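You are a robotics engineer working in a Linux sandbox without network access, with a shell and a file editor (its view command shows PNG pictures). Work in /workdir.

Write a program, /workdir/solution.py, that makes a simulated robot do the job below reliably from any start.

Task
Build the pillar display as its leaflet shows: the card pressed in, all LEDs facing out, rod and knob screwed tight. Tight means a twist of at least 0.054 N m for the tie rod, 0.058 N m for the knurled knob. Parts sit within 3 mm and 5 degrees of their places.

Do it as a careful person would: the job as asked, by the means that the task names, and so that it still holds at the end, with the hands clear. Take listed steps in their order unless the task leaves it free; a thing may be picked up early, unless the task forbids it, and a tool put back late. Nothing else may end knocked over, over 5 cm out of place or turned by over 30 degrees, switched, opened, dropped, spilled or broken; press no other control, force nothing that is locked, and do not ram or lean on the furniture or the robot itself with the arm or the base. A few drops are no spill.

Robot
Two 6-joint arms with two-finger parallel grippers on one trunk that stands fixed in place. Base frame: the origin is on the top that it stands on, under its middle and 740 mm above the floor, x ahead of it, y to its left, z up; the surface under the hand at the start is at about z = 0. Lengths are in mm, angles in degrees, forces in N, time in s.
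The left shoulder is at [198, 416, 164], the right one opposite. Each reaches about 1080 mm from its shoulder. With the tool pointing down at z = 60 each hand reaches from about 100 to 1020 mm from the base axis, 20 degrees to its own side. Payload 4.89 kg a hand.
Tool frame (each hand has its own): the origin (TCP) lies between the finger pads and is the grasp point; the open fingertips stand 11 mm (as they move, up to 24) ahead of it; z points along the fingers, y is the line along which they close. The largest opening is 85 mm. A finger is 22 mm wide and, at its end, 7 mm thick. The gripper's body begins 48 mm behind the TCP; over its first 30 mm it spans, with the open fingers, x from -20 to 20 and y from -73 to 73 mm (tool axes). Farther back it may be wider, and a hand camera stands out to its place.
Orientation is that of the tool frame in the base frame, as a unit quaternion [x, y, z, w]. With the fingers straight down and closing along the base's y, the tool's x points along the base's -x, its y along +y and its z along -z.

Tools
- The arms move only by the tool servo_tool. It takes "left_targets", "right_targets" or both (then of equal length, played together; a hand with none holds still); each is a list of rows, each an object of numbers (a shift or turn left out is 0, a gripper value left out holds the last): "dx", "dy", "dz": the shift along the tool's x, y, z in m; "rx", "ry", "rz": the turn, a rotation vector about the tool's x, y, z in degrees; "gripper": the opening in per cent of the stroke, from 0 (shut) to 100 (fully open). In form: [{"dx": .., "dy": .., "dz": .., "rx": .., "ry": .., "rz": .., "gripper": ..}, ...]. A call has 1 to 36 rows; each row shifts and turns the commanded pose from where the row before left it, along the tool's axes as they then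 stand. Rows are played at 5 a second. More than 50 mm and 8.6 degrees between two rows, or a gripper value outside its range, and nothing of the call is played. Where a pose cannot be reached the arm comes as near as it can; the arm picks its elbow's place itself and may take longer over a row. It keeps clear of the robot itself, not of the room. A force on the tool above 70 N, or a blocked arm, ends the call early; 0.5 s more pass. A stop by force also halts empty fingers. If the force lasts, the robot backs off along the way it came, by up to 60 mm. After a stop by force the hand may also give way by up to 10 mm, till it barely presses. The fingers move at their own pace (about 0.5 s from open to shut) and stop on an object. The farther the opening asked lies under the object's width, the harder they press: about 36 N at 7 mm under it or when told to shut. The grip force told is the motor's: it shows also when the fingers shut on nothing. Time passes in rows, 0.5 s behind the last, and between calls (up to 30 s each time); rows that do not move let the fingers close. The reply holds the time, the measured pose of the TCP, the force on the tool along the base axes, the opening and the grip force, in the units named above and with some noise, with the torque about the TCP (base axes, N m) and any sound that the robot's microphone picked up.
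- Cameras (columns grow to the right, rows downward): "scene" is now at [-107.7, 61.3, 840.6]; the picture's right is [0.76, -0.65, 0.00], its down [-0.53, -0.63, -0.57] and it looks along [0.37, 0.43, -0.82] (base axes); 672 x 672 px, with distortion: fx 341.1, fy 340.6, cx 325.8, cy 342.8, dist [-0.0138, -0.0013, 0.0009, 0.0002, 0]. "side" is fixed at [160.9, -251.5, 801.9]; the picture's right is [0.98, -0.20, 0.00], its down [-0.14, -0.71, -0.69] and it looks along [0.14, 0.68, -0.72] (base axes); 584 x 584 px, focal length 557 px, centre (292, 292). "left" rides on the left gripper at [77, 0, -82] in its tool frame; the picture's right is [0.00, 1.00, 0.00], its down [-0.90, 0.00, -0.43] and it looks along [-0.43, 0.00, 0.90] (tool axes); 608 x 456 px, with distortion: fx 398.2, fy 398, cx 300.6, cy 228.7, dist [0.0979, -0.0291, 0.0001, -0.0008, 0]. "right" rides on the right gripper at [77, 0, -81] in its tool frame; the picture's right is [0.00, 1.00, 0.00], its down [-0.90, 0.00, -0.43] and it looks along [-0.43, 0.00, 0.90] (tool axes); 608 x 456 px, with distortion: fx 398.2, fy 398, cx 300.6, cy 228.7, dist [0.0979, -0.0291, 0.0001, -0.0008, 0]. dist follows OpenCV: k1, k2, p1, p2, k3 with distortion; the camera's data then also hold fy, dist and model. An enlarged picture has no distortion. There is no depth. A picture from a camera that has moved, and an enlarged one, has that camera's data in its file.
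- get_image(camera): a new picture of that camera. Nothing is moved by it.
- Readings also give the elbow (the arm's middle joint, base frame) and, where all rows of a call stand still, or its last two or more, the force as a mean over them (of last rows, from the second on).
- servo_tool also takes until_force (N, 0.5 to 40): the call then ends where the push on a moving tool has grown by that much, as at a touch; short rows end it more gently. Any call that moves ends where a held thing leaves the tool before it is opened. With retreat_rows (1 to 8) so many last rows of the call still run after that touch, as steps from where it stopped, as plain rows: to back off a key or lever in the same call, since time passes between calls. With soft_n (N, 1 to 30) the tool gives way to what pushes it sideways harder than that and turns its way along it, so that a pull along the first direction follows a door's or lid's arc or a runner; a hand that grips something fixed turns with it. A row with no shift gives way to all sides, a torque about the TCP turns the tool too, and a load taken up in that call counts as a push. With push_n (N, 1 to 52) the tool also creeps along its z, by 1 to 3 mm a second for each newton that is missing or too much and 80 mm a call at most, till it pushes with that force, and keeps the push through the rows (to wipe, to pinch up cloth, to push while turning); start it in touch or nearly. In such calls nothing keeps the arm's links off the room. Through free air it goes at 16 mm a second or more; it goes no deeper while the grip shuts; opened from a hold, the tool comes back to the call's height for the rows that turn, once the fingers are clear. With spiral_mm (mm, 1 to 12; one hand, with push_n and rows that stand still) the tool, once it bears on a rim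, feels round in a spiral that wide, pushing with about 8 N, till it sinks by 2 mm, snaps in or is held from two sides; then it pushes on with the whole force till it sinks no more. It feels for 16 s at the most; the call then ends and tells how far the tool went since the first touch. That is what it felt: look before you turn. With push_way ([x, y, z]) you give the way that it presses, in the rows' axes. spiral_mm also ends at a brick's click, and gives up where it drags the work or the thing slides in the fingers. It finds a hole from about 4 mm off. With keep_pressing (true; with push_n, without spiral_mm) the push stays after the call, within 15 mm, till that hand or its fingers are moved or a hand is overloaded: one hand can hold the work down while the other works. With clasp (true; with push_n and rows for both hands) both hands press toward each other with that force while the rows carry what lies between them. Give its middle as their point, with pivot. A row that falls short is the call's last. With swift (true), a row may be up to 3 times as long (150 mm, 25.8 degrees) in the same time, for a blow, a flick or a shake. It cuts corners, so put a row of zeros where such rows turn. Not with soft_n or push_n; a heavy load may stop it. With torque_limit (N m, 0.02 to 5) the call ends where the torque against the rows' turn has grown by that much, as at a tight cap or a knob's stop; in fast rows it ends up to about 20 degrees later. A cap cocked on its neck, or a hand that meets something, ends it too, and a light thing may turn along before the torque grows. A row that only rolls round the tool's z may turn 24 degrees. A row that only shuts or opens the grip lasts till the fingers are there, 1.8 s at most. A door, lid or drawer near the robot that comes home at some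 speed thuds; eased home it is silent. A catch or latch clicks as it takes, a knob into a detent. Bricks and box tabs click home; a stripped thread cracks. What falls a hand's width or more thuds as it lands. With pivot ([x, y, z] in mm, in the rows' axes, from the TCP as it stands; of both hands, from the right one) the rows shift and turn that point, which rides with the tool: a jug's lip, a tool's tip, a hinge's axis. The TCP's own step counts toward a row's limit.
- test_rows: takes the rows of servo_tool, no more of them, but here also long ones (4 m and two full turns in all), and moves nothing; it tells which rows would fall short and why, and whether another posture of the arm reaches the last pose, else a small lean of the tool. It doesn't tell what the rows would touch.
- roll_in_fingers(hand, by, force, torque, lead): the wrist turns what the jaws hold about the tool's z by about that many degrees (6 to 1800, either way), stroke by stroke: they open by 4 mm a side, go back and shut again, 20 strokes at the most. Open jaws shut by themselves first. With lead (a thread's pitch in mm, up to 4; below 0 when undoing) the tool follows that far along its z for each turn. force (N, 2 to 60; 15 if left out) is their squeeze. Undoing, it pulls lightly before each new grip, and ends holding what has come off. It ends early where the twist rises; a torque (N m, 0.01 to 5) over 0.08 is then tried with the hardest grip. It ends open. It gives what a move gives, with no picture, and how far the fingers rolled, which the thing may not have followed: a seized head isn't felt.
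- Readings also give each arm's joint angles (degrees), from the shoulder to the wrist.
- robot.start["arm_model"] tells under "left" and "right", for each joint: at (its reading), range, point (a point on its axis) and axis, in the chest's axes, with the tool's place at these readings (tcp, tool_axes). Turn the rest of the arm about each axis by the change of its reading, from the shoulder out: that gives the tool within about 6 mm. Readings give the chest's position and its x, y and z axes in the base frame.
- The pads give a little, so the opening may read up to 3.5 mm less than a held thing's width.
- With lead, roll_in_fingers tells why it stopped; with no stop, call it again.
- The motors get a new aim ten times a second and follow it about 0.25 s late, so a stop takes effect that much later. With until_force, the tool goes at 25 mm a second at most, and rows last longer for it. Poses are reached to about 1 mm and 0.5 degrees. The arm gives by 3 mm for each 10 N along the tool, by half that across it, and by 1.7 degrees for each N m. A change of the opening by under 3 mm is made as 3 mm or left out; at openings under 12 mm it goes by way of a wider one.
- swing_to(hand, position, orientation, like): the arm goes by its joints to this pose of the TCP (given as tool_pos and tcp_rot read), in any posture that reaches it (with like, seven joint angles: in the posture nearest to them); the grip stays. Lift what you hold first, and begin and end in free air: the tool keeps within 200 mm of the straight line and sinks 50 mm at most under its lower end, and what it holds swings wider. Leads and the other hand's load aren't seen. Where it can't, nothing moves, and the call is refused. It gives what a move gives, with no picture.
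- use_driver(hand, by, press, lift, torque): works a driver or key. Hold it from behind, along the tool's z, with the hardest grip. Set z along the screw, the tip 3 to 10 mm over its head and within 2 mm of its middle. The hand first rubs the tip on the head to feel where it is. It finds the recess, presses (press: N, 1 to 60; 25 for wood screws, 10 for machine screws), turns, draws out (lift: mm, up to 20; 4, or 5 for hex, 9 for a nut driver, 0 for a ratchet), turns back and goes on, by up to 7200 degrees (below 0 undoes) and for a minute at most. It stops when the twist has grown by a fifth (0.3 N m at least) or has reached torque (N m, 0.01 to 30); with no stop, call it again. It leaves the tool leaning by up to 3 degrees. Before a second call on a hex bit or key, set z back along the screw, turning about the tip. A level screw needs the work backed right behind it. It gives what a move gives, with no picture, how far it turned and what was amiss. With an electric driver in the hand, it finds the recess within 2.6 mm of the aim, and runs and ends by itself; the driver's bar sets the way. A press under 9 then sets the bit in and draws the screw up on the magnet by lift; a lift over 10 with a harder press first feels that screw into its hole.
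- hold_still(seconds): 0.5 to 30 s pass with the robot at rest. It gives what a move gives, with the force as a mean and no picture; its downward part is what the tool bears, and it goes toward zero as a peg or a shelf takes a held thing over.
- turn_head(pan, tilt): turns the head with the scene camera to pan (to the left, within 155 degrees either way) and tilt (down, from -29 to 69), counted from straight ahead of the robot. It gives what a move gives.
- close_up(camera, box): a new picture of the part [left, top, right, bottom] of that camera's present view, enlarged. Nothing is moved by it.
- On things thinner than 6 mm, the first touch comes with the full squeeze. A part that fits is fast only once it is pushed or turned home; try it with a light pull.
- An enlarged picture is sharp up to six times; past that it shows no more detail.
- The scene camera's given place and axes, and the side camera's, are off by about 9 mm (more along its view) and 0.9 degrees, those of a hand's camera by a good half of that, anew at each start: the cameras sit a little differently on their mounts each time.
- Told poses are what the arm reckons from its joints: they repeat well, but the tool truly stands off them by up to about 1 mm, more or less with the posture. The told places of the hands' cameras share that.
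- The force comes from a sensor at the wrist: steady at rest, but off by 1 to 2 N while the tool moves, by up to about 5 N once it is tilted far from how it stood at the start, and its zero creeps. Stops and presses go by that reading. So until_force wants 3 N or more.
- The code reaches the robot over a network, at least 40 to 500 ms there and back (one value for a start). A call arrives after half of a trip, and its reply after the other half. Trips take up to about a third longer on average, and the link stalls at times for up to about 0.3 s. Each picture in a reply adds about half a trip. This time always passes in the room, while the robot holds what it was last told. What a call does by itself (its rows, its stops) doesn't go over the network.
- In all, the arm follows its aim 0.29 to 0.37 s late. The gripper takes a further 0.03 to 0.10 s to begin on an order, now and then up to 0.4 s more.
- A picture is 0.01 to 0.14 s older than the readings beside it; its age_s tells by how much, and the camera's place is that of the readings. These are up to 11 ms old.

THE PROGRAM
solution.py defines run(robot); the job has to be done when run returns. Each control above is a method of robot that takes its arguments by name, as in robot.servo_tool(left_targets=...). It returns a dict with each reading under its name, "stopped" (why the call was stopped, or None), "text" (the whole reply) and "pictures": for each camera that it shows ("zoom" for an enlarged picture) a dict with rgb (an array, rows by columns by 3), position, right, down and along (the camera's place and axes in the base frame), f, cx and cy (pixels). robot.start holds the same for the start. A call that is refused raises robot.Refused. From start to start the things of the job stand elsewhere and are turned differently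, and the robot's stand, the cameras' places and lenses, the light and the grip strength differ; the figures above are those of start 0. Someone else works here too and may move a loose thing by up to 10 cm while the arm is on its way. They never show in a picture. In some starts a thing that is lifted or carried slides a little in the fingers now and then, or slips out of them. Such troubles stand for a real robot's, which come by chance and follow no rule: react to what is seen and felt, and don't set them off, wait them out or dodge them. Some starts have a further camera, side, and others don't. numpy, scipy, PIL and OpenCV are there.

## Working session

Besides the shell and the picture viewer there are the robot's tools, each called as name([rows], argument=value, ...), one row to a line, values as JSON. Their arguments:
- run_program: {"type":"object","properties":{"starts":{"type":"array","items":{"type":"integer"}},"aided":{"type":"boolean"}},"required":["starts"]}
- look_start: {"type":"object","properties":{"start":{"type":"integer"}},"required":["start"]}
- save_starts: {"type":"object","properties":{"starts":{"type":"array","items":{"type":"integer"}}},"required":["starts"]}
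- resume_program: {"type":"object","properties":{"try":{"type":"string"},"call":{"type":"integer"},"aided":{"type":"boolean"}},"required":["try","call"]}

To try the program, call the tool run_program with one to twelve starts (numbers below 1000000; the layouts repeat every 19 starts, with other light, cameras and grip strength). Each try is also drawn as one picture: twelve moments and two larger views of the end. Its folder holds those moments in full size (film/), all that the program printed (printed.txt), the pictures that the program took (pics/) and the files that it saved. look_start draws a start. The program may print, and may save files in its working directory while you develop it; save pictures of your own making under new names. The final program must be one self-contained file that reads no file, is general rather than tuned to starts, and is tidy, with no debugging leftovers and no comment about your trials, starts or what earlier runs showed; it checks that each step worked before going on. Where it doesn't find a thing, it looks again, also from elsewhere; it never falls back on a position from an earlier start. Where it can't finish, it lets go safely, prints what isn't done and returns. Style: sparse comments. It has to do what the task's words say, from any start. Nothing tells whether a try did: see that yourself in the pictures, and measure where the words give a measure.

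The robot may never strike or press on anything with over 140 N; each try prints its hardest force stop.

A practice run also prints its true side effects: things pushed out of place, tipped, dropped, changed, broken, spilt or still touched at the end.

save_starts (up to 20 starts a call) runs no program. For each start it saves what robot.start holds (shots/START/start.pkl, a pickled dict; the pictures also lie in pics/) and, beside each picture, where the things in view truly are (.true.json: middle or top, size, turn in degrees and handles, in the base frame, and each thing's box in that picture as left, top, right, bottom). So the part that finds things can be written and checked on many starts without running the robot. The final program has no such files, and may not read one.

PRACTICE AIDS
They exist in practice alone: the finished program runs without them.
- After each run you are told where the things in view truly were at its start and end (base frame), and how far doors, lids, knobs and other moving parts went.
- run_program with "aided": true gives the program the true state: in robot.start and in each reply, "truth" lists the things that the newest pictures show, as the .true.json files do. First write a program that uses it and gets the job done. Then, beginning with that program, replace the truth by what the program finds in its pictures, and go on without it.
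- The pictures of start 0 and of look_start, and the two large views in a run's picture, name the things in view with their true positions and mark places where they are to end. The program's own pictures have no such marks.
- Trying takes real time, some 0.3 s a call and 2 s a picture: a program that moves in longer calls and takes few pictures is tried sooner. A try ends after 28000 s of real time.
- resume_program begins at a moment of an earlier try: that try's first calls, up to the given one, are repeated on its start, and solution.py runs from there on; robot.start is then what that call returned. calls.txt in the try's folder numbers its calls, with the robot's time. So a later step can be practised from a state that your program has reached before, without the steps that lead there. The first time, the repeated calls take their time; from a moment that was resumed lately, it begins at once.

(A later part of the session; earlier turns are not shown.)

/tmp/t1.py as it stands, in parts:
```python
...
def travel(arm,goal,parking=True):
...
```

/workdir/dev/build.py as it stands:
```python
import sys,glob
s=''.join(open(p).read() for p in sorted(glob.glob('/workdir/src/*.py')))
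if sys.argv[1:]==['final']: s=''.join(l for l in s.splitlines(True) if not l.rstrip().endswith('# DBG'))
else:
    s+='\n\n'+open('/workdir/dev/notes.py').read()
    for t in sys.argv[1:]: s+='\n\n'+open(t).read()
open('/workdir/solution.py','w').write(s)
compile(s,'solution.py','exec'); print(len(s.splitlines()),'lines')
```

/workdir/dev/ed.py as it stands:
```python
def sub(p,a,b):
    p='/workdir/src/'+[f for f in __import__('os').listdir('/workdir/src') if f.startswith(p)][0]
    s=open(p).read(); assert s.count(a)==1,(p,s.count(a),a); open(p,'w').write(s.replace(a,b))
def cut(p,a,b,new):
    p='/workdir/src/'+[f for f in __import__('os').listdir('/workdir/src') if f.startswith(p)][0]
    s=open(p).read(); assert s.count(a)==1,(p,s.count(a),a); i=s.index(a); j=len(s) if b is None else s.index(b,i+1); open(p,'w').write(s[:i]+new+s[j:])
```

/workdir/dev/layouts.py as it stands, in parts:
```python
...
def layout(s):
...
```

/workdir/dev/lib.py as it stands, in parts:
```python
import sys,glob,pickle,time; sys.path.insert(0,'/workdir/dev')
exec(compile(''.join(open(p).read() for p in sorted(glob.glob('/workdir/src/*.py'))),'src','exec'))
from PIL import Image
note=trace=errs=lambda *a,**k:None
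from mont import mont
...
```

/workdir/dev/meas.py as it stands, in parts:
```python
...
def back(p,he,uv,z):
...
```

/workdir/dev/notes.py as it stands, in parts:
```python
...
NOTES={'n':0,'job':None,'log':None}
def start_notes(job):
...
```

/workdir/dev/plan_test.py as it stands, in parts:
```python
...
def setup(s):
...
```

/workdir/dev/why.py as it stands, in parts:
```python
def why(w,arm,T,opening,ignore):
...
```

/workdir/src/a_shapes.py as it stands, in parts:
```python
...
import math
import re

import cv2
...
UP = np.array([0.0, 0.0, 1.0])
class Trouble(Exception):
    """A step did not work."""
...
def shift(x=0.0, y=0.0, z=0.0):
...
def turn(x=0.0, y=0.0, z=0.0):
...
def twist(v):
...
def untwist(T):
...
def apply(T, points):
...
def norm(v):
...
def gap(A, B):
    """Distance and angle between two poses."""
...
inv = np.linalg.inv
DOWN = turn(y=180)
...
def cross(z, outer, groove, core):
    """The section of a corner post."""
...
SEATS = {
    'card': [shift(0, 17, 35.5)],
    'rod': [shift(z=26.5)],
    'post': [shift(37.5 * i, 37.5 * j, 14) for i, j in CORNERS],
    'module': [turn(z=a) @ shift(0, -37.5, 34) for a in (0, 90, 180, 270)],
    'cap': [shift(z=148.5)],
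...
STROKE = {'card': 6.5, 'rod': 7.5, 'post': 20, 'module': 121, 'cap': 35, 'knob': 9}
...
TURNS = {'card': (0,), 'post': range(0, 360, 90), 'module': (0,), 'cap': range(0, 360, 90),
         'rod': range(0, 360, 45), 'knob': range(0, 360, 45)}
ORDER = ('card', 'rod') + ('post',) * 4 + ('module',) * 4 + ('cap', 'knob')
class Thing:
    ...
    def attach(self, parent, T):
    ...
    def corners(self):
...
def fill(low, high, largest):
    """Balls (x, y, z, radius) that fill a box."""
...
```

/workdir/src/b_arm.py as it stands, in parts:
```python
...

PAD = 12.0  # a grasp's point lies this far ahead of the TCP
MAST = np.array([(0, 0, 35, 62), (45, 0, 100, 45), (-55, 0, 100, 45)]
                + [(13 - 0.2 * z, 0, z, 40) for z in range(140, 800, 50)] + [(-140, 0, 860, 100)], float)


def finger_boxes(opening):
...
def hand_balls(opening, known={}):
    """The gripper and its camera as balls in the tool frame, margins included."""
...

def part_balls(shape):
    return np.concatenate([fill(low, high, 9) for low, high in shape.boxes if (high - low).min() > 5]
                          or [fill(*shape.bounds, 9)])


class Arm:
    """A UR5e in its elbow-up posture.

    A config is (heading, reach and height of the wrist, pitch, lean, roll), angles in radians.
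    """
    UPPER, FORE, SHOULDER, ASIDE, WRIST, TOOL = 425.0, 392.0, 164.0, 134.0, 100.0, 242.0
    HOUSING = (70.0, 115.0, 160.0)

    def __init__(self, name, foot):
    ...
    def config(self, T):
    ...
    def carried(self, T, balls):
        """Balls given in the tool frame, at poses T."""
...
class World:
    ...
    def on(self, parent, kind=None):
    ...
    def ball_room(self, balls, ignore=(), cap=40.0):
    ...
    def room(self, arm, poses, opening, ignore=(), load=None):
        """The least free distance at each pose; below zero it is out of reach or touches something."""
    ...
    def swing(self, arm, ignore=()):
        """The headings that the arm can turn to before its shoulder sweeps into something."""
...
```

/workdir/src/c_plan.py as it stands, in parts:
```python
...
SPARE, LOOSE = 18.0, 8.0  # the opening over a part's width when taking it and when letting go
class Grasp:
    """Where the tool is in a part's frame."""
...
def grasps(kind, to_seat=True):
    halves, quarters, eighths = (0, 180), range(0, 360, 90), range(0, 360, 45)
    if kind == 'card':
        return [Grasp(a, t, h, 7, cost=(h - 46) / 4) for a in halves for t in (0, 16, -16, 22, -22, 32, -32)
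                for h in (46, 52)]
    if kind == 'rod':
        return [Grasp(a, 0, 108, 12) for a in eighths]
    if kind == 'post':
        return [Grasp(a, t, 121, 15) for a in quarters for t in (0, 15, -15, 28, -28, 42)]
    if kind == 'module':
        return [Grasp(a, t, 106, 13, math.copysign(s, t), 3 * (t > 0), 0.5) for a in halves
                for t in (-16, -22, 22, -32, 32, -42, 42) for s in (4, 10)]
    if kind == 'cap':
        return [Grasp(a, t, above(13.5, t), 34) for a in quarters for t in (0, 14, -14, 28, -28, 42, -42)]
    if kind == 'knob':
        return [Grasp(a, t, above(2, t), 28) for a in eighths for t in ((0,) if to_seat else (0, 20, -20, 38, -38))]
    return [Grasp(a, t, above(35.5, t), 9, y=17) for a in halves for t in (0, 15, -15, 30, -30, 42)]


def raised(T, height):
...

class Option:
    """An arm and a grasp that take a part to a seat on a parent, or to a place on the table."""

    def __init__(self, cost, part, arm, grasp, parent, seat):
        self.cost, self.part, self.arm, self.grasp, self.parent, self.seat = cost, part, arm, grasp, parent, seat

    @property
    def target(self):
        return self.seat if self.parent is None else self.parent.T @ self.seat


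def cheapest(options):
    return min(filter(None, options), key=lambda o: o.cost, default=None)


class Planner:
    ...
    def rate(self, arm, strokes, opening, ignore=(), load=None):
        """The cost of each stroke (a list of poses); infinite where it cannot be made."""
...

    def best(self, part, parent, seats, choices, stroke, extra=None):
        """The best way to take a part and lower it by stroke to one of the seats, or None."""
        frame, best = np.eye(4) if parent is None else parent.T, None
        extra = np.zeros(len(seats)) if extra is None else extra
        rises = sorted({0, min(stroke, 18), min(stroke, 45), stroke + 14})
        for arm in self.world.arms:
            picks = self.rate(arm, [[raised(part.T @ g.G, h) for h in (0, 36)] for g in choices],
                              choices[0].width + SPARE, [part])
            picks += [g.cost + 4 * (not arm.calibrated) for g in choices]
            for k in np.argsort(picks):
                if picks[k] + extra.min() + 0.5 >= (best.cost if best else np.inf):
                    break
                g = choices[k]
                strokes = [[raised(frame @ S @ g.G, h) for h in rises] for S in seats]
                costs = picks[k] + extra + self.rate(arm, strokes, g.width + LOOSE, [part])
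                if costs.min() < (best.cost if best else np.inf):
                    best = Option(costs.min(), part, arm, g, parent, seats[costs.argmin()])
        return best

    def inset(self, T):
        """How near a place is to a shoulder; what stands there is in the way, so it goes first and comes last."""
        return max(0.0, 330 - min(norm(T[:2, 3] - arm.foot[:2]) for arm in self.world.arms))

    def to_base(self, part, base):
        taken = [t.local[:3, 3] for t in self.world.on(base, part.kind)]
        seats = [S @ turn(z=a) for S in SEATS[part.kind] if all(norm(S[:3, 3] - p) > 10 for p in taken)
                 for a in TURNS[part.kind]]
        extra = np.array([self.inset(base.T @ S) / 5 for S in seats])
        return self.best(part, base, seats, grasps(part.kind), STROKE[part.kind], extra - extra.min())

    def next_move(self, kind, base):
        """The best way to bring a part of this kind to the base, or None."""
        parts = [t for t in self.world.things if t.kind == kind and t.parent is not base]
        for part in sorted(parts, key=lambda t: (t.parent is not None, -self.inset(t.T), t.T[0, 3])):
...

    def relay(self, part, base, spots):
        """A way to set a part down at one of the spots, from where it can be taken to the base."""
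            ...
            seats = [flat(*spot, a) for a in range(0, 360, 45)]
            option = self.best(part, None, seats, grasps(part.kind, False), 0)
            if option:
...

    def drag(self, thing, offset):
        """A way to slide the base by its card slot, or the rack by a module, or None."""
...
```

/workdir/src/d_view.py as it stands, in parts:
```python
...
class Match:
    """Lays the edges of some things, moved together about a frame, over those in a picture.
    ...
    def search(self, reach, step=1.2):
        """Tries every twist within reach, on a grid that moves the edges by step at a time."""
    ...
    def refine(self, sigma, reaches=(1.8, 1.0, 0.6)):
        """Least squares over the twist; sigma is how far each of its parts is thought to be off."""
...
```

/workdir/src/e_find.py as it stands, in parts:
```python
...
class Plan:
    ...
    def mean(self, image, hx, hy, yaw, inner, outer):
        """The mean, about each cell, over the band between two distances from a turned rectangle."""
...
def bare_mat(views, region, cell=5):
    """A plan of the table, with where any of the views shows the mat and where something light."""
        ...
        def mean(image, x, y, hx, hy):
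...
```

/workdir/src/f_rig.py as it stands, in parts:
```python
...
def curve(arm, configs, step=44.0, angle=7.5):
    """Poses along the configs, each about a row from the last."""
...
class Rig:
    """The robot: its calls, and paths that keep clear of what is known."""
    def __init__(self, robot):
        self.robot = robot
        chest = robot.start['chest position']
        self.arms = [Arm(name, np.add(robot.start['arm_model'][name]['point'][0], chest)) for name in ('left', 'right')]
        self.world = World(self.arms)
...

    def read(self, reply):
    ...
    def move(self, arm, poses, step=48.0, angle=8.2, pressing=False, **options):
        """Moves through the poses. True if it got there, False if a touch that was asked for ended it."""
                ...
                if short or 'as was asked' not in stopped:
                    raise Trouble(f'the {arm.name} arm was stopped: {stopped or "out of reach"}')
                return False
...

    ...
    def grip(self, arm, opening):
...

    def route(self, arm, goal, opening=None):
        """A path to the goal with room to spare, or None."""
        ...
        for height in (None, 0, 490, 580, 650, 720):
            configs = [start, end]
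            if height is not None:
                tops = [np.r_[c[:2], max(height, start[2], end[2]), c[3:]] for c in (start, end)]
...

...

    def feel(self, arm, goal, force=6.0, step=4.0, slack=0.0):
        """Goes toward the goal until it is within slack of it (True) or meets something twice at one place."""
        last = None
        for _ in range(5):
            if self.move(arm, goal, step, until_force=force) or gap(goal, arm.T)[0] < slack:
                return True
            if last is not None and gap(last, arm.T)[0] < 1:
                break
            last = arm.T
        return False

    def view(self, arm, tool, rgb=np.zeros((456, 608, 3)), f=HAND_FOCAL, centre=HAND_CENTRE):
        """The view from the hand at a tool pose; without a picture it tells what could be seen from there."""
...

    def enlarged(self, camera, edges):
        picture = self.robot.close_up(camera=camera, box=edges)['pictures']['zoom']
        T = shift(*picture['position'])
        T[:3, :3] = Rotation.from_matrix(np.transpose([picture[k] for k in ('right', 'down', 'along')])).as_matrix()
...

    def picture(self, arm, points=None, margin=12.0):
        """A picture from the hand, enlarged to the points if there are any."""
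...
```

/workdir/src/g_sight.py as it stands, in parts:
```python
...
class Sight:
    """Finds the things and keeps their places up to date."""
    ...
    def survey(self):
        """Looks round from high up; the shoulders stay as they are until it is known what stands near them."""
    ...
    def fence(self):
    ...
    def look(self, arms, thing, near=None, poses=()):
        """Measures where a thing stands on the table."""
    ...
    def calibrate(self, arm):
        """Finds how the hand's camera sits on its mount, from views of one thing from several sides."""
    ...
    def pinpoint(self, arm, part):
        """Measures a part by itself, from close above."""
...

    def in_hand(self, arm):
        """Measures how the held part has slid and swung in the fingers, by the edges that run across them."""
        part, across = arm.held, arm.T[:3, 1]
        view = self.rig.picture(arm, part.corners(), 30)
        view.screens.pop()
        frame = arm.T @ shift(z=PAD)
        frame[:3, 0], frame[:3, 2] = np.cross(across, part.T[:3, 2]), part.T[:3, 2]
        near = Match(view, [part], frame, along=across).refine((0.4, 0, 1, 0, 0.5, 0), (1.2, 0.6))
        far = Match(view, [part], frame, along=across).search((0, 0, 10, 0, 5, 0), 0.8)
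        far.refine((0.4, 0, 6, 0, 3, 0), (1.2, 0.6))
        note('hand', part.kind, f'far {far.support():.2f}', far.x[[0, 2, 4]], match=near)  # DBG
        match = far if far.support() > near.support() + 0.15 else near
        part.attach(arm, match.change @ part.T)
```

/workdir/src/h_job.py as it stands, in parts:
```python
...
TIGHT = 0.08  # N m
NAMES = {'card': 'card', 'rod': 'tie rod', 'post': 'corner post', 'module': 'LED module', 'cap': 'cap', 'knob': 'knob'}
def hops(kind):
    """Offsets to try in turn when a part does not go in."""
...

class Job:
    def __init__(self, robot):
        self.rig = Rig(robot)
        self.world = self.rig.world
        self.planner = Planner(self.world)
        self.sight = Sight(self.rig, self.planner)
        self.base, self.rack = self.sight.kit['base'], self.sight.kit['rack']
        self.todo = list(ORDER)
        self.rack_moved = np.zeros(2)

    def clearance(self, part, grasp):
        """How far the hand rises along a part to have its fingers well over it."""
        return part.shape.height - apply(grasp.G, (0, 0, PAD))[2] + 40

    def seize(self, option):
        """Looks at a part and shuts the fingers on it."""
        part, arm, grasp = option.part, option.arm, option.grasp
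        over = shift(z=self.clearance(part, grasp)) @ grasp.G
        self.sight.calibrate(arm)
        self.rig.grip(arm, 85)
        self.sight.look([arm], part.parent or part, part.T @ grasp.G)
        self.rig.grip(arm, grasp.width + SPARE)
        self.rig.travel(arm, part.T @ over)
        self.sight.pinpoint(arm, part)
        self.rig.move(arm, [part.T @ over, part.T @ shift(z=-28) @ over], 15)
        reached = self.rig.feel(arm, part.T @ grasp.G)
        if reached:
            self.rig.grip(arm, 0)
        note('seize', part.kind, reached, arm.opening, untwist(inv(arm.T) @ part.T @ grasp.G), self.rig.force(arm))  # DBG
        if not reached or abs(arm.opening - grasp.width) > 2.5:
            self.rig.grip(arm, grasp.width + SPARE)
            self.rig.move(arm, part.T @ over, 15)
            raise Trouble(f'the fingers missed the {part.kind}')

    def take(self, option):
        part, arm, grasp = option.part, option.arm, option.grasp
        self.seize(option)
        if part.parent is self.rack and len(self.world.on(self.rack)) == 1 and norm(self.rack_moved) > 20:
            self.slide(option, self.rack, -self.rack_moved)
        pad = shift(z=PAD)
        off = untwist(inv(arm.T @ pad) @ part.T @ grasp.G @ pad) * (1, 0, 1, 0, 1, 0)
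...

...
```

```bash
cd /workdir && cat > /tmp/e1.py <<'E'
import sys; sys.path.insert(0,'/workdir/dev')
from ed import *
sub('a','import re\n','')
# ---- load model
cut('b','def part_balls(shape):','class Arm:','''def part_balls(shape):
    """A held part as balls, with the room that it takes if it slides down in the fingers."""
    low, high = shape.bounds
    return fill(np.minimum(low, -6) * (1, 1, 0) - SAG * UP, np.maximum(high, 6), 9)


''')
sub('b',"PAD = 12.0  # a grasp's point lies this far ahead of the TCP\n","""PAD = 12.0  # a grasp's point lies this far ahead of the TCP
SAG = 24.0  # how far a part may slide in the fingers and still be held
HOVER = SAG + 8
OVERHEAD = 190.0  # above everything on the table
""")
# ---- planner
cut('c','class Option:','def cheapest','''def stroke_of(part, parent):
    """How far a part is lowered into its place on a parent, or on the table."""
    return 0 if parent is None else STROKE[part.kind] if parent.kind == 'base' else 24


class Option:
    """An arm and a grasp that take a part to a seat on a parent, or to a place on the table."""

    def __init__(self, cost, part, arm, grasp, parent, seat):
        self.cost, self.part, self.arm, self.grasp, self.parent, self.seat = cost, part, arm, grasp, parent, seat
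        self.stroke = stroke_of(part, parent)

    @property
    def target(self):
        return self.seat if self.parent is None else self.parent.T @ self.seat


''')
cut('c','    def best(self, part','    def inset','''    def seating(self, part, arm, grasp, parent, seats, extra=0.0):
        """The best of the seats for a part in this grasp, or None."""
        frame, stroke = np.eye(4) if parent is None else parent.T, stroke_of(part, parent)
        rises = sorted({0, min(stroke, 18), min(stroke, 45), stroke + HOVER})
        strokes = [[raised(frame @ S @ grasp.G, h) for h in rises] for S in seats]
        costs = extra + self.rate(arm, strokes, grasp.width + LOOSE, [part])
        return Option(costs.min(), part, arm, grasp, parent, seats[costs.argmin()]) if costs.min() < np.inf else None

    def best(self, part, choices, parent, seats, extra=0.0):
        """The best way to take a part and bring it to one of the seats, or None."""
        best, rises = None, (0, 25, stroke_of(part, part.parent) + HOVER)
        for arm in self.world.arms:
            picks = self.rate(arm, [[raised(part.T @ g.G, h) for h in rises] for g in choices],
                              choices[0].width + SPARE, [part])
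            picks += [g.cost + 4 * (not arm.calibrated) for g in choices]
            for k in np.argsort(picks):
                if picks[k] + 0.5 >= (best.cost if best else np.inf):
                    break
                best = cheapest([best, self.seating(part, arm, choices[k], parent, seats, picks[k] + extra)])
        return best

''')
cut('c','    def to_base(self','    def next_move','''    def open_seats(self, part, base):
        """The base, its free seats for a part, and what each costs."""
        taken = [t.local[:3, 3] for t in self.world.on(base, part.kind)]
        seats = [S @ turn(z=a) for S in SEATS[part.kind] if all(norm(S[:3, 3] - p) > 10 for p in taken)
                 for a in TURNS[part.kind]]
        extra = np.array([self.inset(base.T @ S) / 5 for S in seats])
        return base, seats, extra - extra.min()

    def to_base(self, part, base):
        return self.best(part, grasps(part.kind), *self.open_seats(part, base))

''')
sub('c',"option = self.best(part, None, seats, grasps(part.kind, False), 0)","option = self.best(part, grasps(part.kind, False), None, seats)")
# ---- rig
cut('f','    def route(self','            configs = [start, end]\n','''    def route(self, arm, goal):
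        """A path to the goal with room to spare, or None. A long way leads over the top of everything."""
        opening, load = arm.opening, self.load(arm)
        start, end = arm.config(arm.aim), arm.config(goal)
        ends = self.world.room(arm, [arm.aim, goal], opening, load=load)
        if ends[1] < -0.5:
            return None
        heights, best, most = [None, 0, 490, 580, 650, 720], None, -np.inf
        if norm(goal[:2, 3] - arm.aim[:2, 3]) > 120:
            balls = arm.carried(np.array([arm.aim, goal]), hand_balls(opening) if load is None else load)
            over = max(np.array([start[2], end[2]]) + OVERHEAD - (balls[..., 2] - balls[..., 3]).min(1))
            heights = [min(over, 720), min(over + 70, 720)] + heights
        for height in heights:
''')
cut('f','    def feel(self','    def view(self','''    def feel(self, arm, goal, force=6.0, step=4.0, slack=0.0):
        """Goes toward the goal; True if it meets something twice at one place, or once within slack of the goal."""
        last = None
        for _ in range(5):
            if self.move(arm, goal, step, until_force=force):
                return False
            if gap(goal, arm.T)[0] < slack or last is not None and gap(last, arm.T)[0] < 1:
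                break
            last = arm.T
        return True

''')
sub('f',"""        picture = self.robot.close_up(camera=camera, box=edges)['pictures']['zoom']
""","""        picture = self.robot.close_up(camera=camera, box=edges)['pictures']['zoom']
""")
sub('f',"        self.robot = robot\n","        self.robot = robot\n        self.robot = Spy(robot)  # DBG\n")
# ---- sight
cut('g','    def in_hand(self',None,'''    def in_hand(self, arm):
        """Measures how the held part has slid and swung in the fingers, by the edges that run across them."""
        part, across, before = arm.held, arm.T[:3, 1], arm.held.T
        view = self.rig.picture(arm, part.corners(), 30)
        view.screens.pop()
        frame = arm.T @ shift(z=PAD)
        frame[:3, 0], frame[:3, 2] = np.cross(across, UP), UP
        near = Match(view, [part], frame, along=across).refine((0.4, 0, 1, 0, 0.5, 0), (1.2, 0.6))
        found = [(near.support() + 0.15, near.change @ before)]
        for slide in np.arange(0, SAG + 1, 6):
            part.attach(arm, raised(before, -slide))
            match = Match(view, [part], frame, along=across).search((0, 0, 4, 0, 4, 0), 0.8)
            match.refine((0.4, 0, 3, 0, 3, 0), (1.2, 0.6))
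            found.append((match.support(), match.change @ part.T))
        support, T = max(found, key=lambda f: f[0])
        part.attach(arm, T)
        note('hand', part.kind, np.round([f[0] for f in found], 2), untwist(inv(before) @ T), truth(part), match=near)  # DBG
        return support

    def seated(self, arm, part):
        """Whether a part that was just let go shows in its place."""
        match = self.match(self.rig.picture(arm, part.corners(), 25), [part], part.T)
        match.search((2, 2, 0, 0, 0, 0)).refine((1.5, 1.5, 1, 0.5, 0.5, 1.0 * (not part.shape.rounds)))
        note('seated', part.kind, truth(part), match=match)  # DBG
        return match.support() > 0.35

    def free_spots(self, part):
        """Bare places on the mat with room for a part, the nearest to the base first."""
        middle, radius = self.kit['base'].T[:2, 3], norm(part.shape.bounds[1, :2]) + 30
        plan, mat, _ = bare_mat(self.views, [(c - 400, c + 400) for c in middle], 10)
        bare = cv2.erode((mat > 0.6).astype(np.uint8), np.ones((2 * round(radius / 10) + 1,) * 2), borderValue=0)
        points = plan.points[::3, ::3][bare[::3, ::3] > 0]
        balls = np.c_[points + radius * UP, np.full(len(points), radius)][:, None]
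        points = points[self.world.ball_room(balls, [part]) > 0, :2]
        return sorted(points, key=lambda p: norm(p - middle) + 2 * self.planner.inset(shift(*p)))[:40]
''')
# ---- job
cut('h','class Job:',None,'''class Job:
    def __init__(self, robot):
        self.rig = Rig(robot)
        self.world = self.rig.world
        self.planner = Planner(self.world)
        self.sight = Sight(self.rig, self.planner)
        self.base, self.rack = self.sight.kit['base'], self.sight.kit['rack']
        self.todo = list(ORDER)
        self.rack_moved = np.zeros(2)

    def clearance(self, part, grasp):
        """How far the hand rises along a part to have its fingers well over it."""
        return part.shape.height - apply(grasp.G, (0, 0, PAD))[2] + 40

    def seize(self, option):
        """Looks at a part and shuts the fingers on it."""
        part, arm, grasp = option.part, option.arm, option.grasp
        over = shift(z=self.clearance(part, grasp)) @ grasp.G
        self.sight.calibrate(arm)
        self.rig.grip(arm, 85)
        self.sight.look([arm], part.parent or part, part.T @ grasp.G)
        self.rig.grip(arm, grasp.width + SPARE)
        self.rig.travel(arm, part.T @ over)
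        self.sight.pinpoint(arm, part)
        self.rig.move(arm, [part.T @ over, part.T @ shift(z=-24) @ over], 15)
        blocked = self.rig.feel(arm, part.T @ grasp.G)
        if not blocked:
            self.rig.grip(arm, 0)
        note('seize', part.kind, blocked, arm.opening, untwist(inv(arm.T) @ part.T @ grasp.G), self.rig.force(arm))  # DBG
        if blocked or abs(arm.opening - grasp.width) > 2.5:
            self.rig.grip(arm, grasp.width + SPARE)
            self.rig.move(arm, part.T @ over, 15)
            raise Trouble(f'the fingers missed the {part.kind}')

    def take(self, option):
        part, arm, grasp = option.part, option.arm, option.grasp
        self.seize(option)
        if part.parent is self.rack and len(self.world.on(self.rack)) == 1 and norm(self.rack_moved) > 20:
            self.slide(option, self.rack, -self.rack_moved)
        pad, depth = shift(z=PAD), stroke_of(part, part.parent)
        off = untwist(inv(arm.T @ pad) @ part.T @ grasp.G @ pad) * (1, 0, 1, 0, 1, 0)
        lifted = part.T @ shift(z=depth + HOVER) @ grasp.G
        part.home = part.parent, part.local
        part.attach(arm, arm.T @ pad @ twist(off) @ inv(grasp.G @ pad))
        arm.held, part.gripped = part, arm.opening
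        self.rig.move(arm, lifted, 10)
        self.sight.in_hand(arm)

    def slide(self, option, thing, offset):
        self.rig.move(option.arm, shift(*offset) @ option.arm.aim, 6)
        thing.local = shift(*offset) @ thing.local
        if thing is self.rack:
            self.rack_moved = self.rack_moved + offset

    def let_go(self, option):
        arm = option.arm
        self.rig.grip(arm, option.grasp.width + LOOSE)
        self.rig.move(arm, raised(arm.aim, self.clearance(option.part, option.grasp)), 15)

    def make_room(self):
        offsets = self.planner.make_room(self.base, self.rack, self.todo)
        note('room', *offsets)  # DBG
        for thing, offset in zip((self.rack, self.base), offsets):
            option = self.planner.drag(thing, offset) if offset.any() else None
            if option:
                self.seize(option)
                self.slide(option, thing, offset)
                self.let_go(option)

    def prepare(self):
        main = min(self.world.arms, key=lambda arm: norm(arm.foot - self.base.T[:3, 3]))
        self.sight.calibrate(main)
        for kind in ('rack', 'holder'):
            self.sight.look(self.world.arms, self.sight.kit[kind])
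        self.sight.fence()
        self.make_room()

    def choose(self, kind):
        option = self.planner.next_move(kind, self.base)
        if option is None and kind in self.sight.kit:
            part = self.sight.kit[kind]
            option = self.planner.relay(part, self.base, self.sight.free_spots(part))
        if option is None:
            self.make_room()
            raise Trouble(f'no arm can bring the {kind} to the base')
        note('choose', kind, option.arm.name, f'{option.cost:.1f}', np.round(option.seat[:3, 3]))  # DBG
        return option

    def height(self, option):
        """How far the part is above its seat."""
        return option.part.T[2, 3] - option.target[2, 3]

    def aim(self, option):
        """Measures the seat and the held part from beside the seat, then goes over it."""
        part, arm = option.part, option.arm

        def over(height):
            return raised(option.target @ inv(part.local), option.stroke + HOVER + height)
        x, y = over(0)[:3, 0] * (1, 1, 0), over(0)[:3, 1]
        poses = [((abs(a) + abs(b) + h) / 30, shift(*(a * x / norm(x) + b * y)) @ over(h))
                 for a in (0, -40) for b in (22, -22, 50, -50) for h in (5, 35)]
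        self.sight.look([arm], option.parent, over(0), poses)
        self.sight.in_hand(arm)
        self.rig.travel(arm, over(0))

    def insert(self, option):
        """Lowers the held part into its seat, feeling for it."""
        part, arm = option.part, option.arm
        height = option.stroke + 2
        for hop in hops(part.kind):
            goal = option.target @ shift(*hop) @ inv(part.local)
            self.rig.feel(arm, raised(goal, height + 3))
            note('over', part.kind, hop, untwist(inv(option.target @ shift(*hop)) @ part.T))  # DBG
            touched = self.rig.feel(arm, raised(goal, -6), 6, 3.5, 8)
            note('touch', part.kind, touched, untwist(inv(option.target) @ part.T), self.rig.force(arm))  # DBG
            if not touched:
                break
            height = self.height(option)
            if self.holds(option):
                return
            self.rig.move(arm, raised(arm.aim, 3))
        self.rig.move(arm, raised(arm.aim, option.stroke + HOVER - self.height(option)), 10)
        raise Trouble(f'the {part.kind} does not go in')

    def holds(self, option):
        """Finishes what the first touch began, and tells whether the part may be let go."""
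        kind, height = option.part.kind, self.height(option)
        if option.parent is self.base and kind == 'card':
            return self.press_card(option)
        if option.parent is self.base and kind in ('rod', 'knob'):
            return self.start_thread(option)
        return height < 4

    def press_card(self, option):
        arm = option.arm
        for force in (15, 25, 38):
            self.rig.move(arm, raised(arm.aim, -force * 0.3 - 7), 2, until_force=force)
            note('card', force, f'{self.height(option):.1f}', self.rig.reply.get('heard'), self.rig.force(arm))  # DBG
            if 'heard' in self.rig.reply or force > 30 and self.height(option) < 1.5:
                self.rig.feel(arm, raised(arm.aim, -8), 10, 2)
                note('card', f'{self.height(option):.1f}', self.rig.force(arm))  # DBG
                return True
        return False

    def start_thread(self, option):
        """Gives the part half a turn and tries with a light pull whether the thread has taken."""
        arm, axis, start = option.arm, option.target, raised(option.arm.aim, -1)
        poses = [axis @ turn(z=-a) @ inv(axis) @ start for a in range(0, 151, 15)]
        self.rig.move(arm, poses, pressing=True)
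        note('turned', f'{self.height(option):.1f}', self.rig.force(arm))  # DBG
        self.rig.move(arm, raised(poses[-1], 1), pressing=True)
        rest = self.rig.force(arm)[2]
        self.rig.move(arm, raised(poses[-1], 3), pressing=True)
        pull = rest - self.rig.force(arm)[2]
        note('pull', f'{self.height(option):.1f}', rest, pull)  # DBG
        self.rig.move(arm, raised(poses[-1], 0.8) if pull > 1.2 else [raised(T, 3) for T in poses[::-1]])
        return pull > 1.2

    def tighten(self, option):
        """Turns a part whose thread has taken until the twist stops it twice running."""
        arm, stops, turned = option.arm, 0, 0.0
        self.rig.grip(arm, option.grasp.width + LOOSE)
        centre = apply(option.target @ option.grasp.G, (0, 0, option.stroke * -0.6))
        centred = np.r_[arm.config(shift(*centre) @ DOWN)[:5], arm.config(arm.T)[5] - math.radians(150)]
        self.rig.move(arm, curve(arm, [arm.config(arm.aim), centred]))
        while stops < 2 and turned < 4000:
            reply = self.rig.read(self.rig.robot.roll_in_fingers(hand=arm.name, by=900, lead=1.0, torque=TIGHT))
            arm.aim, rolled = arm.T, abs(float(reply.get('fingers rolled', 900)))
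            note('roll', reply['stopped'], rolled, arm.T[:3, 3], reply.get('heard'), arm.config(arm.T)[5])  # DBG
            stops = 0 if not reply['stopped'] else stops + 1 if rolled < 45 else 1
            turned += max(rolled, 45)
        return stops == 2

    def place(self, option):
        part, arm = option.part, option.arm
        if option.parent is None:
            self.rig.travel(arm, raised(option.target @ inv(part.local), HOVER))
            self.rig.feel(arm, raised(option.target @ inv(part.local), -6), 4, 3, 8)
        else:
            self.aim(option)
            self.insert(option)
        arm.held = None
        part.attach(option.parent, option.target)
        if option.parent is self.base and part.kind in ('rod', 'knob') and not self.tighten(option):
            print(f'The {NAMES[part.kind]} does not get tight.')
        self.let_go(option)
        if option.parent is self.base:
            self.todo.pop(0)
            self.sight.seated(arm, part)

    def deliver(self, option):
        """Places the held part; after a failure it tries afresh, and in the end puts the part back."""
        part, arm, grasp = option.part, option.arm, option.grasp
        for attempt in range(7):
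            try:
                return self.place(option)
            except Dropped:
                raise
            except Trouble as trouble:
                if arm.held is None:
                    raise
                print(f'Trying again: {trouble}.')
            onward = attempt < 2 and self.planner.seating(part, arm, grasp, *self.planner.open_seats(part, self.base))
            option = onward or Option(0, part, arm, grasp, *part.home)
        raise Stuck(f'the {part.kind} cannot be set down')

    def step(self):
        option = self.choose(self.todo[0])
        try:
            self.take(option)
            self.deliver(option)
        except Dropped:
            part, arm = option.part, option.arm
            note('dropped', part.kind, part.T[:3, 3])  # DBG
            arm.held, (part.parent, part.local) = None, part.home
            self.rig.move(arm, raised(arm.aim, 40), 15)
            raise

    def persist(self, action, attempts=6):
        for attempt in range(attempts):
            try:
                return action()
            except Trouble as trouble:
                if attempt == attempts - 1 or any(arm.held for arm in self.world.arms):
                    raise
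                print(f'Trying again: {trouble}.')
                note('trouble', trouble)  # DBG

    def run(self):
        self.sight.survey()
        self.persist(self.prepare)
        while self.todo:
            self.persist(self.step)


def run(robot):
    job = Job(robot)
    start_notes(job)  # DBG
    try:
        job.run()
        print('The pillar display is built.')
    except Trouble as trouble:
        print(f'Stopped: {trouble}. Not done:', ', '.join(NAMES[kind] for kind in job.todo))
''')
sub('h',"raise Stuck(","raise Trouble(")
open('/workdir/dev/notes.py','a').write('''
TRUE={'card':'player card','rod':'tie rod','post':'corner post','module':'narrow led module','cap':'pillar cap','knob':'knurled knob','base':'pillar base','holder':'post holder','rack':'module holder'}
class Spy:
    def __init__(self,robot): self.r=robot
    def __getattr__(self,k):
        f=getattr(self.r,k)
        if k!='close_up': return f
        def g(**a):
            r=f(**a); NOTES['truth']=r.get('truth'); return r
        return g
def truth(part):
    t=NOTES.get('truth')
    if not t: return ''
    if isinstance(t,dict): t=t.get('things',[])
    mid=apply(part.T,part.shape.bounds.mean(0))
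    c=[(np.array(x['centre'])-mid,x) for x in t if x['name']==TRUE[part.kind]]
    if not c: return 'TRUE none'
    d,x=min(c,key=lambda e:norm(e[0]))
    return f"TRUE {np.round(d@part.T[:3,:3],1)} tilt {x.get('tilt')}"
''')
E
python3 /tmp/e1.py && sed -i 's/^note=trace=errs=lambda/Spy=lambda r:r\nnote=trace=errs=truth=lambda/' dev/lib.py && python3 dev/build.py && grep -n "fingers rolled" -r runs/027_start8/*.txt | head -3; grep -n "fingers rolled" runs/*/printed.txt | head -3; time python3 dev/plan_test.py 0 6 8 12 15
```

```text
1723 lines
runs/011_start4/printed.txt:2:roll0 t 209.6 [348.85  53.08 152.3 ] F [0.6, -0.6, 0.3] M [0.06, 0.12, -0.02] w 19.2 0.0 {'left_mean force': [0.47, -0.37, -0.2], 'right_mean force': [1.57, 1.7, 1.52], 'fingers rolled': 900.0, 'strokes': 6}
runs/011_start4/printed.txt:3:['fingers rolled: 900.0', 'strokes: 6'] [35.1, 1.1, 0.0, 118.5, 119.1, 90.1, -119.2] None
runs/011_start4/printed.txt:4:roll1 t 267.0 [349.45  53.18 148.6 ] F [0.1, -0.1, -0.3] M [0.0, 0.02, -0.01] w 19.2 0.1 {'left_mean force': [-0.01, -0.27, -0.14], 'right_mean force': [1.47, 1.8, 1.55], 'fingers rolled': 900.0, 'strokes': 6}
0 4s 1s [0. 0.] [30.  5.] cL7/22 rL1/0 pL0/0 pL1/0 pL1/0 pL5/15 mL7/22 mL7/22 mL8/22 mL7/22 cL1/0 kL3/0
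6 2s 1s [15. -1.] [0. 0.] cL7/22 rL0/0 pL0/0 pL0/0 pL0/0 pL2/0 mL6/22 mL8/16 mL8/22 mL7/22 cL0/0 kL3/0
8 3s 1s [59. 12.] [0. 0.] cL8/22 rL0/0 pL0/0 pL0/0 pL0/0 pL1/0 mL6/22 mL7/22 mL7/22 mL7/22 cL0/0 kL2/0
12 2s 1s [15. -1.] [0. 0.] cL7/22 rL0/0 pL0/0 pL0/0 pL0/0 pL0/0 mL5/22 mL6/22 mL6/22 mL6/22 cL0/0 K---
15 6s 1s [0. 0.] [0. 0.] C--- R--- pL18/28 pL32/42 P--- P--- mL17/22 mL5/16 mL5/16 mL6/22 cL1/0 kL3/0
real	0m22.700s
user	0m22.092s
sys	0m0.353s
```

```bash
cd /workdir && cat dev/why.py; cat dev/layouts.py | head -30; python3 - <<'E'
import sys; sys.path.insert(0,'/workdir/dev')
from layouts import *
for s in range(19): print(s,{k:tuple(int(x) for x in v) for k,v in layout(s).items()})
E
```

```text
def why(w,arm,T,opening,ignore):
    T=np.array(T).reshape(-1,4,4)
    room,links=arm.links(T); whole=np.concatenate([links,arm.body(T,opening)],1); columns=np.concatenate([a.column for a in w.arms])
    d=dict(lim=room,self=ball_gaps(whole[:,22:],links[:,:10])+2,col=ball_gaps(whole[:,13:],columns),mast=ball_gaps(whole[:,3:],MAST),links=w.ball_room(links,ignore),hand=w.ball_room(arm.carried(T,hand_balls(opening)),ignore,20.),head=np.degrees(arm.config(T)[:,0]))
    for k,v in d.items(): print('   ',k,np.round(v).astype(int))
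import json, pickle, glob, numpy as np
def truth(s):
    out={}
    for f in glob.glob(f'/workdir/shots/{s%19}/pics/*.true.json'):
        for t in json.load(open(f))['things']:
            L=out.setdefault(t['name'],[])
            if all(np.linalg.norm(np.subtract(t['centre'],u['centre']))>1 for u in L): L.append(t)
    return out
def layout(s):
    t=truth(s); P=lambda n:(*t[n][0]['centre'][:2],t[n][0]['yaw'])
    c=lambda n:np.mean([x['centre'][:2] for x in t[n]],0)
    y=t['corner post'][0]['yaw']; a=np.radians(y)
    L=dict(base=P('pillar base'),cap=P('pillar cap'),knob=P('knurled knob'),rack=(*c('narrow led module'),t['narrow led module'][0]['yaw']),
           holder=(*(c('corner post')+27.5*np.array([np.cos(a),np.sin(a)])),y))
    L['leaflet']=P('pillar leaflet') if 'pillar leaflet' in t else (622,L['holder'][1]-200,-90)
    return L
0 {'base': (269, 458, 47), 'cap': (218, 150, -179), 'knob': (321, 165, -33), 'rack': (370, 300, -90), 'holder': (319, 659, -74), 'leaflet': (622, 459, -90)}
1 {'base': (257, -7, -76), 'cap': (208, -375, -81), 'knob': (120, -109, 37), 'rack': (323, -226, -88), 'holder': (224, 215, -70), 'leaflet': (562, 93, -87)}
2 {'base': (356, -71, 153), 'cap': (489, -412, 26), 'knob': (169, -167, -170), 'rack': (389, -243, -99), 'holder': (346, 165, -102), 'leaflet': (627, -54, -90)}
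3 {'base': (235, 230, 69), 'cap': (157, -116, 13), 'knob': (361, -285, 105), 'rack': (380, 3, -84), 'holder': (424, 328, -92), 'leaflet': (611, 151, -89)}
4 {'base': (349, 54, -154), 'cap': (135, -257, 144), 'knob': (178, -4, -139), 'rack': (318, -105, -92), 'holder': (255, 272, -91), 'leaflet': (570, 154, -88)}
5 {'base': (338, -77, 38), 'cap': (207, -405, -78), 'knob': (444, -373, 128), 'rack': (370, -250, -90), 'holder': (371, 159, -102), 'leaflet': (620, -38, -92)}
6 {'base': (347, 459, -54), 'cap': (362, 136, 34), 'knob': (562, 204, 6), 'rack': (324, 283, -92), 'holder': (359, 683, -115), 'leaflet': (618, 461, -88)}
7 {'base': (418, -95, 78), 'cap': (261, -435, 17), 'knob': (181, -73, 85), 'rack': (299, -254, -82), 'holder': (334, 174, -76), 'leaflet': (620, -73, -90)}
8 {'base': (234, 650, 174), 'cap': (376, 207, -122), 'knob': (509, 434, 6), 'rack': (310, 409, -78), 'holder': (381, 761, -86), 'leaflet': (622, 561, -90)}
9 {'base': (384, 127, 53), 'cap': (213, -157, -178), 'knob': (217, 0, -54), 'rack': (403, -75, -92), 'holder': (360, 378, -106), 'leaflet': (624, 140, -90)}
10 {'base': (300, 470, -92), 'cap': (343, 129, -83), 'knob': (416, 445, 126), 'rack': (318, 278, -94), 'holder': (311, 706, -91), 'leaflet': (622, 506, -90)}
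11 {'base': (299, 527, 90), 'cap': (97, 219, -119), 'knob': (405, 491, -46), 'rack': (312, 370, -98), 'holder': (320, 694, -93), 'leaflet': (575, 575, -90)}
12 {'base': (404, 484, 161), 'cap': (558, 236, -104), 'knob': (227, 392, -148), 'rack': (336, 299, -94), 'holder': (358, 688, -85), 'leaflet': (625, 555, -90)}
13 {'base': (210, 121, -27), 'cap': (197, -219, -175), 'knob': (454, 117, 18), 'rack': (384, -69, -87), 'holder': (427, 249, -89), 'leaflet': (622, 137, -91)}
14 {'base': (218, 65, -93), 'cap': (174, -307, 175), 'knob': (364, -294, 134), 'rack': (205, -110, -64), 'holder': (240, 272, -77), 'leaflet': (475, 24, -97)}
15 {'base': (246, 572, -99), 'cap': (408, 227, -96), 'knob': (471, 500, -40), 'rack': (285, 382, -76), 'holder': (413, 658, -72), 'leaflet': (622, 458, -90)}
16 {'base': (252, -52, 79), 'cap': (414, -379, -179), 'knob': (371, -75, -19), 'rack': (285, -225, -104), 'holder': (296, 138, -130), 'leaflet': (536, 0, -89)}
17 {'base': (229, 222, -39), 'cap': (449, -213, -63), 'knob': (234, -83, 17), 'rack': (281, 45, -84), 'holder': (443, 252, -101), 'leaflet': (624, 140, -90)}
18 {'base': (390, 468, 73), 'cap': (374, 116, 78), 'knob': (222, 97, 0), 'rack': (334, 297, -93), 'holder': (437, 681, -106), 'leaflet': (624, 490, -90)}
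```

```bash
cd /workdir && cat > /tmp/t2.py <<'E'
import sys; sys.path.insert(0,'/workdir/dev')
from plan_test import *
exec(open('/workdir/dev/why.py').read())
w,th=setup(15); p=Planner(w); base=th['base']; rack=th['rack']; L=w.arms[0]
print([ (d,bool(p.drag(rack,d*rack.T[:2,1]))) for d in range(15,106,15)])
rack.local=shift(*(75*rack.T[:2,1]))@rack.local
print(np.degrees(w.swing(L)))
card=[t for t in w.things if t.kind=='card'][0]
print(p.to_base(card,base))
gs=grasps('card')
picks=p.rate(L,[[raised(card.T@g.G,h) for h in (0,25,56)] for g in gs],25,[card]); print(picks)
picks=p.rate(L,[[raised(card.T@g.G,h) for h in (0,36)] for g in gs],25,[card]); print(picks)
print([bool(p.seating(card,L,g,base,SEATS['card'])) for g in gs])
for a in (0,35,-35,65,-65):
  print(a,[bool(p.drag(base,d*turn(z=39+a)[:2,0])) for d in (15,30,44)])
E
python3 /tmp/t2.py
```

```text
[(15, True), (30, True), (45, True), (60, True), (75, True), (90, True), (105, False)]
[-180.   79.]
None
[inf inf inf inf inf inf  1.  1. inf inf  1.  1. inf inf inf inf inf inf
 inf inf inf inf  1.  1. inf inf  1.  0.]
[inf inf inf inf inf inf  1.  1. inf inf  1.  1. inf inf inf inf inf inf
 inf inf inf inf  1.  1. inf inf  1.  0.]
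[True, True, False, False, False, False, False, False, False, False, False, False, False, False, True, True, True, True, False, False, True, True, False, False, True, True, False, False]
0 [True, True, False]
35 [True, True, True]
-35 [True, True, False]
65 [True, True, True]
-65 [True, True, True]
```

```bash
cd /workdir && cat >> /tmp/t2.py <<'E'
kept=base.local
for k in (6,10,22,26):
  for d,a in ((0,0),(30,0),(44,35),(44,-65)):
    base.local=shift(*(d*turn(z=39+a)[:2,0]))@kept
    g=gs[k]; print(k,d,a,np.round(g.G[:3,2]*100),bool(p.seating(card,L,g,base,SEATS['card'])))
    if d in (0,30): why(w,L,[raised(base.T@SEATS['card'][0]@g.G,h) for h in (0,6.5,20,38)],15,[card])
E
python3 /tmp/t2.py | tail -n +14 | tr -s ' ' | paste -sd' ' | sed 's/ \(6\|10\|22\|26\) \(0\|30\|44\) /\n\1 \2 /g'
```

```text
6 0 0 [-37. 0. -93.] False  lim [-34 -28 -16 1]  self [-16 -10 3 19]  col [-15 -9 3 19]  mast [29 20 7 -4]  links [28 28 28 28]  hand [20 20 20 20]  head [60 60 60 60]
6 30 0 [-37. 0. -93.] False  lim [-16 -11 1 16]  self [ 0 5 17 31]  col [ 7 12 22 36]  mast [102 92 74 56]  links [34 34 34 34]  hand [20 20 20 20]  head [56 56 56 56]
6 44 35 [-37. 0. -93.] False
6 44 -65 [-37. 0. -93.] False
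10 0 0 [-53. 0. -85.] False  lim [-70 -64 -51 -34]  self [-54 -48 -34 -16]  col [-49 -44 -32 -16]  mast [ 36 22 -3 -23]  links [40 40 40 40]  hand [20 20 20 20]  head [52 52 52 52]
10 30 0 [-53. 0. -85.] False  lim [-51 -46 -35 -19]  self [-36 -31 -19 -4]  col [-25 -21 -12 2]  mast [124 107 76 46]  links [40 40 40 40]  hand [20 20 20 20]  head [50 50 50 50]
10 44 35 [-53. 0. -85.] False
10 44 -65 [-53. 0. -85.] False
22 0 0 [-37. 0. -93.] False  lim [-34 -28 -16 1]  self [-16 -10 3 19]  col [-15 -9 3 19]  mast [29 20 7 -4]  links [28 28 28 28]  hand [20 20 20 20]  head [60 60 60 60]
22 30 0 [-37. 0. -93.] False  lim [-16 -11 1 16]  self [ 0 5 17 31]  col [ 7 12 22 36]  mast [102 92 74 56]  links [34 34 34 34]  hand [20 20 20 20]  head [56 56 56 56]
22 44 35 [-37. 0. -93.] False
22 44 -65 [-37. 0. -93.] False
26 0 0 [-53. 0. -85.] False  lim [-70 -64 -51 -34]  self [-54 -48 -34 -16]  col [-49 -44 -32 -16]  mast [ 36 22 -3 -23]  links [40 40 40 40]  hand [15 17 20 20]  head [52 52 52 52]
26 30 0 [-53. 0. -85.] False  lim [-51 -46 -35 -19]  self [-36 -31 -19 -4]  col [-25 -21 -12 2]  mast [124 107 76 46]  links [40 40 40 40]  hand [20 20 20 20]  head [50 50 50 50]
26 44 35 [-53. 0. -85.] False
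26 44 -65 [-53. 0. -85.] False
```

```bash
cd /workdir && cat > /tmp/t2.py <<'E'
import sys; sys.path.insert(0,'/workdir/dev')
from plan_test import *
exec(open('/workdir/dev/why.py').read())
w,th=setup(15); p=Planner(w); base=th['base']; rack=th['rack']; L,R=w.arms
rack.local=shift(*(75*rack.T[:2,1]))@rack.local
card=[t for t in w.things if t.kind=='card'][0]; print(card.T[:3,3])
gs=grasps('card')
for rs in ((0,25,56),(0,36)): print(p.rate(R,[[raised(card.T@g.G,h) for h in rs] for g in gs],25,[card]))
print([bool(p.seating(card,R,g,base,SEATS['card'])) for g in gs])
for k in (6,10,26): why(w,R,[raised(card.T@gs[k].G,h) for h in (0,25,36,56)],25,[card])
for k in (0,2,4,14,16,18): 
    print(k,np.round(gs[k].G[:3,2]*100)); why(w,L,[raised(card.T@gs[k].G,h) for h in (0,25,36,56)],25,[card])
E
python3 /tmp/t2.py | tr -s ' ' | paste -sd' ' | sed 's/ lim /\n lim /g'
```

```text
[461. 616. 4.] [inf inf inf inf inf inf inf inf inf inf inf inf inf inf inf inf inf inf  inf inf inf inf inf inf inf inf inf inf] [inf inf inf inf inf inf inf inf inf inf inf inf inf inf inf inf inf inf  inf inf inf inf inf inf inf inf inf inf] [False, False, False, False, False, False, False, False, False, False, False, False, False, False, False, False, False, False, False, False, False, False, False, False, False, False, False, False] 
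 lim [-138 -141 -143 -146]  self [419 422 423 426]  col [255 260 263 268]  mast [34 41 43 49]  links [40 40 40 40]  hand [ 6 6 9 10]  head [58 58 58 58] 
 lim [-110 -112 -113 -116]  self [392 394 395 397]  col [264 266 268 272]  mast [34 40 43 48]  links [37 40 40 40]  hand [ 6 12 14 16]  head [56 56 56 56] 
 lim [-110 -112 -113 -116]  self [392 394 395 397]  col [264 266 268 272]  mast [34 40 43 48]  links [37 40 40 40]  hand [ 6 12 14 16]  head [56 56 56 56] 0 [ 0. 0. -100.] 
 lim [157 157 157 157]  self [170 177 180 185]  col [194 200 203 208]  mast [254 252 252 250]  links [40 40 40 40]  hand [-10 -7 -5 7]  head [44 44 44 44] 2 [-28. 0. -96.] 
 lim [152 152 152 152]  self [162 169 172 178]  col [188 193 195 201]  mast [237 236 235 234]  links [40 40 40 40]  hand [-2 1 2 8]  head [35 35 35 35] 4 [ 28. 0. -96.] 
 lim [130 130 130 130]  self [181 187 190 196]  col [206 212 215 220]  mast [272 271 270 269]  links [40 40 40 40]  hand [-33 -15 -4 7]  head [52 52 52 52] 14 [ -0. 0. -100.] 
 lim [192 198 198 198]  self [170 177 180 185]  col [194 200 203 208]  mast [254 252 252 250]  links [40 40 40 40]  hand [-12 -7 -5 7]  head [44 44 44 44] 16 [ 28. -0. -96.] 
 lim [158 158 158 158]  self [181 187 190 196]  col [206 212 215 220]  mast [272 271 270 269]  links [40 40 40 40]  hand [-20 -1 0 7]  head [52 52 52 52] 18 [-28. 0. -96.] 
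 lim [152 152 152 152]  self [162 169 172 178]  col [188 193 195 201]  mast [237 236 235 234]  links [40 40 40 40]  hand [-2 1 2 8]  head [35 35 35 35]
```

```bash
cd /workdir && git init -q 2>/dev/null; printf 'runs\nshots\npics\nstart0\n__pycache__\n' > .gitignore; git add -A >/dev/null; git -c user.name=a -c user.email=a@b commit -qm "slides, put-back" ; cat > /tmp/t3.py <<'E'
import sys; sys.path.insert(0,'/workdir/dev')
import plan_test
from plan_test import *
exec(open('/workdir/runs/027_start8/solution.py').read(),plan_test.__dict__)
from plan_test import *
w,th=setup(15); p=Planner(w); base=th['base']; rack=th['rack']; L,R=w.arms
r,b=p.make_room(base,th['rack'],ORDER); print(r,b)
th['rack'].local=shift(*r)@th['rack'].local; base.local=shift(*b)@base.local
o=p.next_move('card',base); print(o and (o.arm.name,o.cost,o.grasp.G))
E
python3 /tmp/t3.py
```

```text
[0. 0.] [0. 0.]
Nonebash: git: command not found
bash: git: command not found
```

```bash
cd /workdir && cat > /tmp/e1.py <<'E'
import sys; sys.path.insert(0,'/workdir/dev')
from ed import *
cut('c',"        return [Grasp(a, t, h, 7, cost","    if kind == 'rod'","""        return [Grasp(a, t, h, 7, -s * np.sign(t), (h - 46) / 4 + s / 3) for a in halves
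                for t in (0, 8, -8, 16, -16, 22, -22, 32, -32) for h in (46, 52) for s in (0, 9)]
""")
E
python3 /tmp/e1.py; python3 - <<'E'
import sys; sys.path.insert(0,'/workdir/dev')
from lib import *
print(Grasp(0,-22,46,7,9).G); print(Grasp(0,-22,46,7,0).G)
E
time python3 dev/plan_test.py 15 0 8; rm -f .gitignore
```

```text
[[-0.93  0.    0.37  4.5 ]
 [ 0.    1.    0.    0.  ]
 [-0.37  0.   -0.93 57.13]
 [ 0.    0.    0.    1.  ]]
[[-0.93  0.    0.37 -4.5 ]
 [ 0.    1.    0.    0.  ]
 [-0.37  0.   -0.93 57.13]
 [ 0.    0.    0.    1.  ]]
15 9s 1s [0. 0.] [0. 0.] C--- R--- pL18/28 pL32/42 P--- P--- mL17/22 mL5/16 mL5/16 mL6/22 cL1/0 kL3/0
0 5s 2s [0. 0.] [30.  5.] cL7/22 rL1/0 pL0/0 pL1/0 pL1/0 pL5/15 mL7/22 mL7/22 mL8/22 mL7/22 cL1/0 kL3/0
8 4s 1s [59. 12.] [0. 0.] cL8/22 rL0/0 pL0/0 pL0/0 pL0/0 pL1/0 mL6/22 mL7/22 mL7/22 mL7/22 cL0/0 kL2/0
real	0m22.008s
user	0m21.774s
sys	0m0.308s
```

```bash
cd /workdir && python3 - <<'E'
import sys; sys.path.insert(0,'/workdir/dev')
from ed import *
sub('c',"-s * np.sign(t), (h - 46) / 4 + s / 3)","math.copysign(s, t), (h - 46) / 4 + s / 3)")
E
time python3 dev/plan_test.py 15 0 8
```

```text
15 7s 2s [73. 18.] [23. 19.] cL12/16 rL0/0 pL0/0 pL2/0 pL5/15 pL4/0 mL7/22 mL7/22 mL7/22 mL8/22 cL0/0 kL3/0
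0 5s 1s [0. 0.] [30.  5.] cL7/22 rL1/0 pL0/0 pL1/0 pL1/0 pL5/15 mL7/22 mL7/22 mL8/22 mL7/22 cL1/0 kL3/0
8 4s 1s [59. 12.] [0. 0.] cL8/22 rL0/0 pL0/0 pL0/0 pL0/0 pL1/0 mL6/22 mL7/22 mL7/22 mL7/22 cL0/0 kL2/0
real	0m21.219s
user	0m20.950s
sys	0m0.261s
```

```bash
cd /workdir && python3 dev/build.py
```

```text
1723 lines
```

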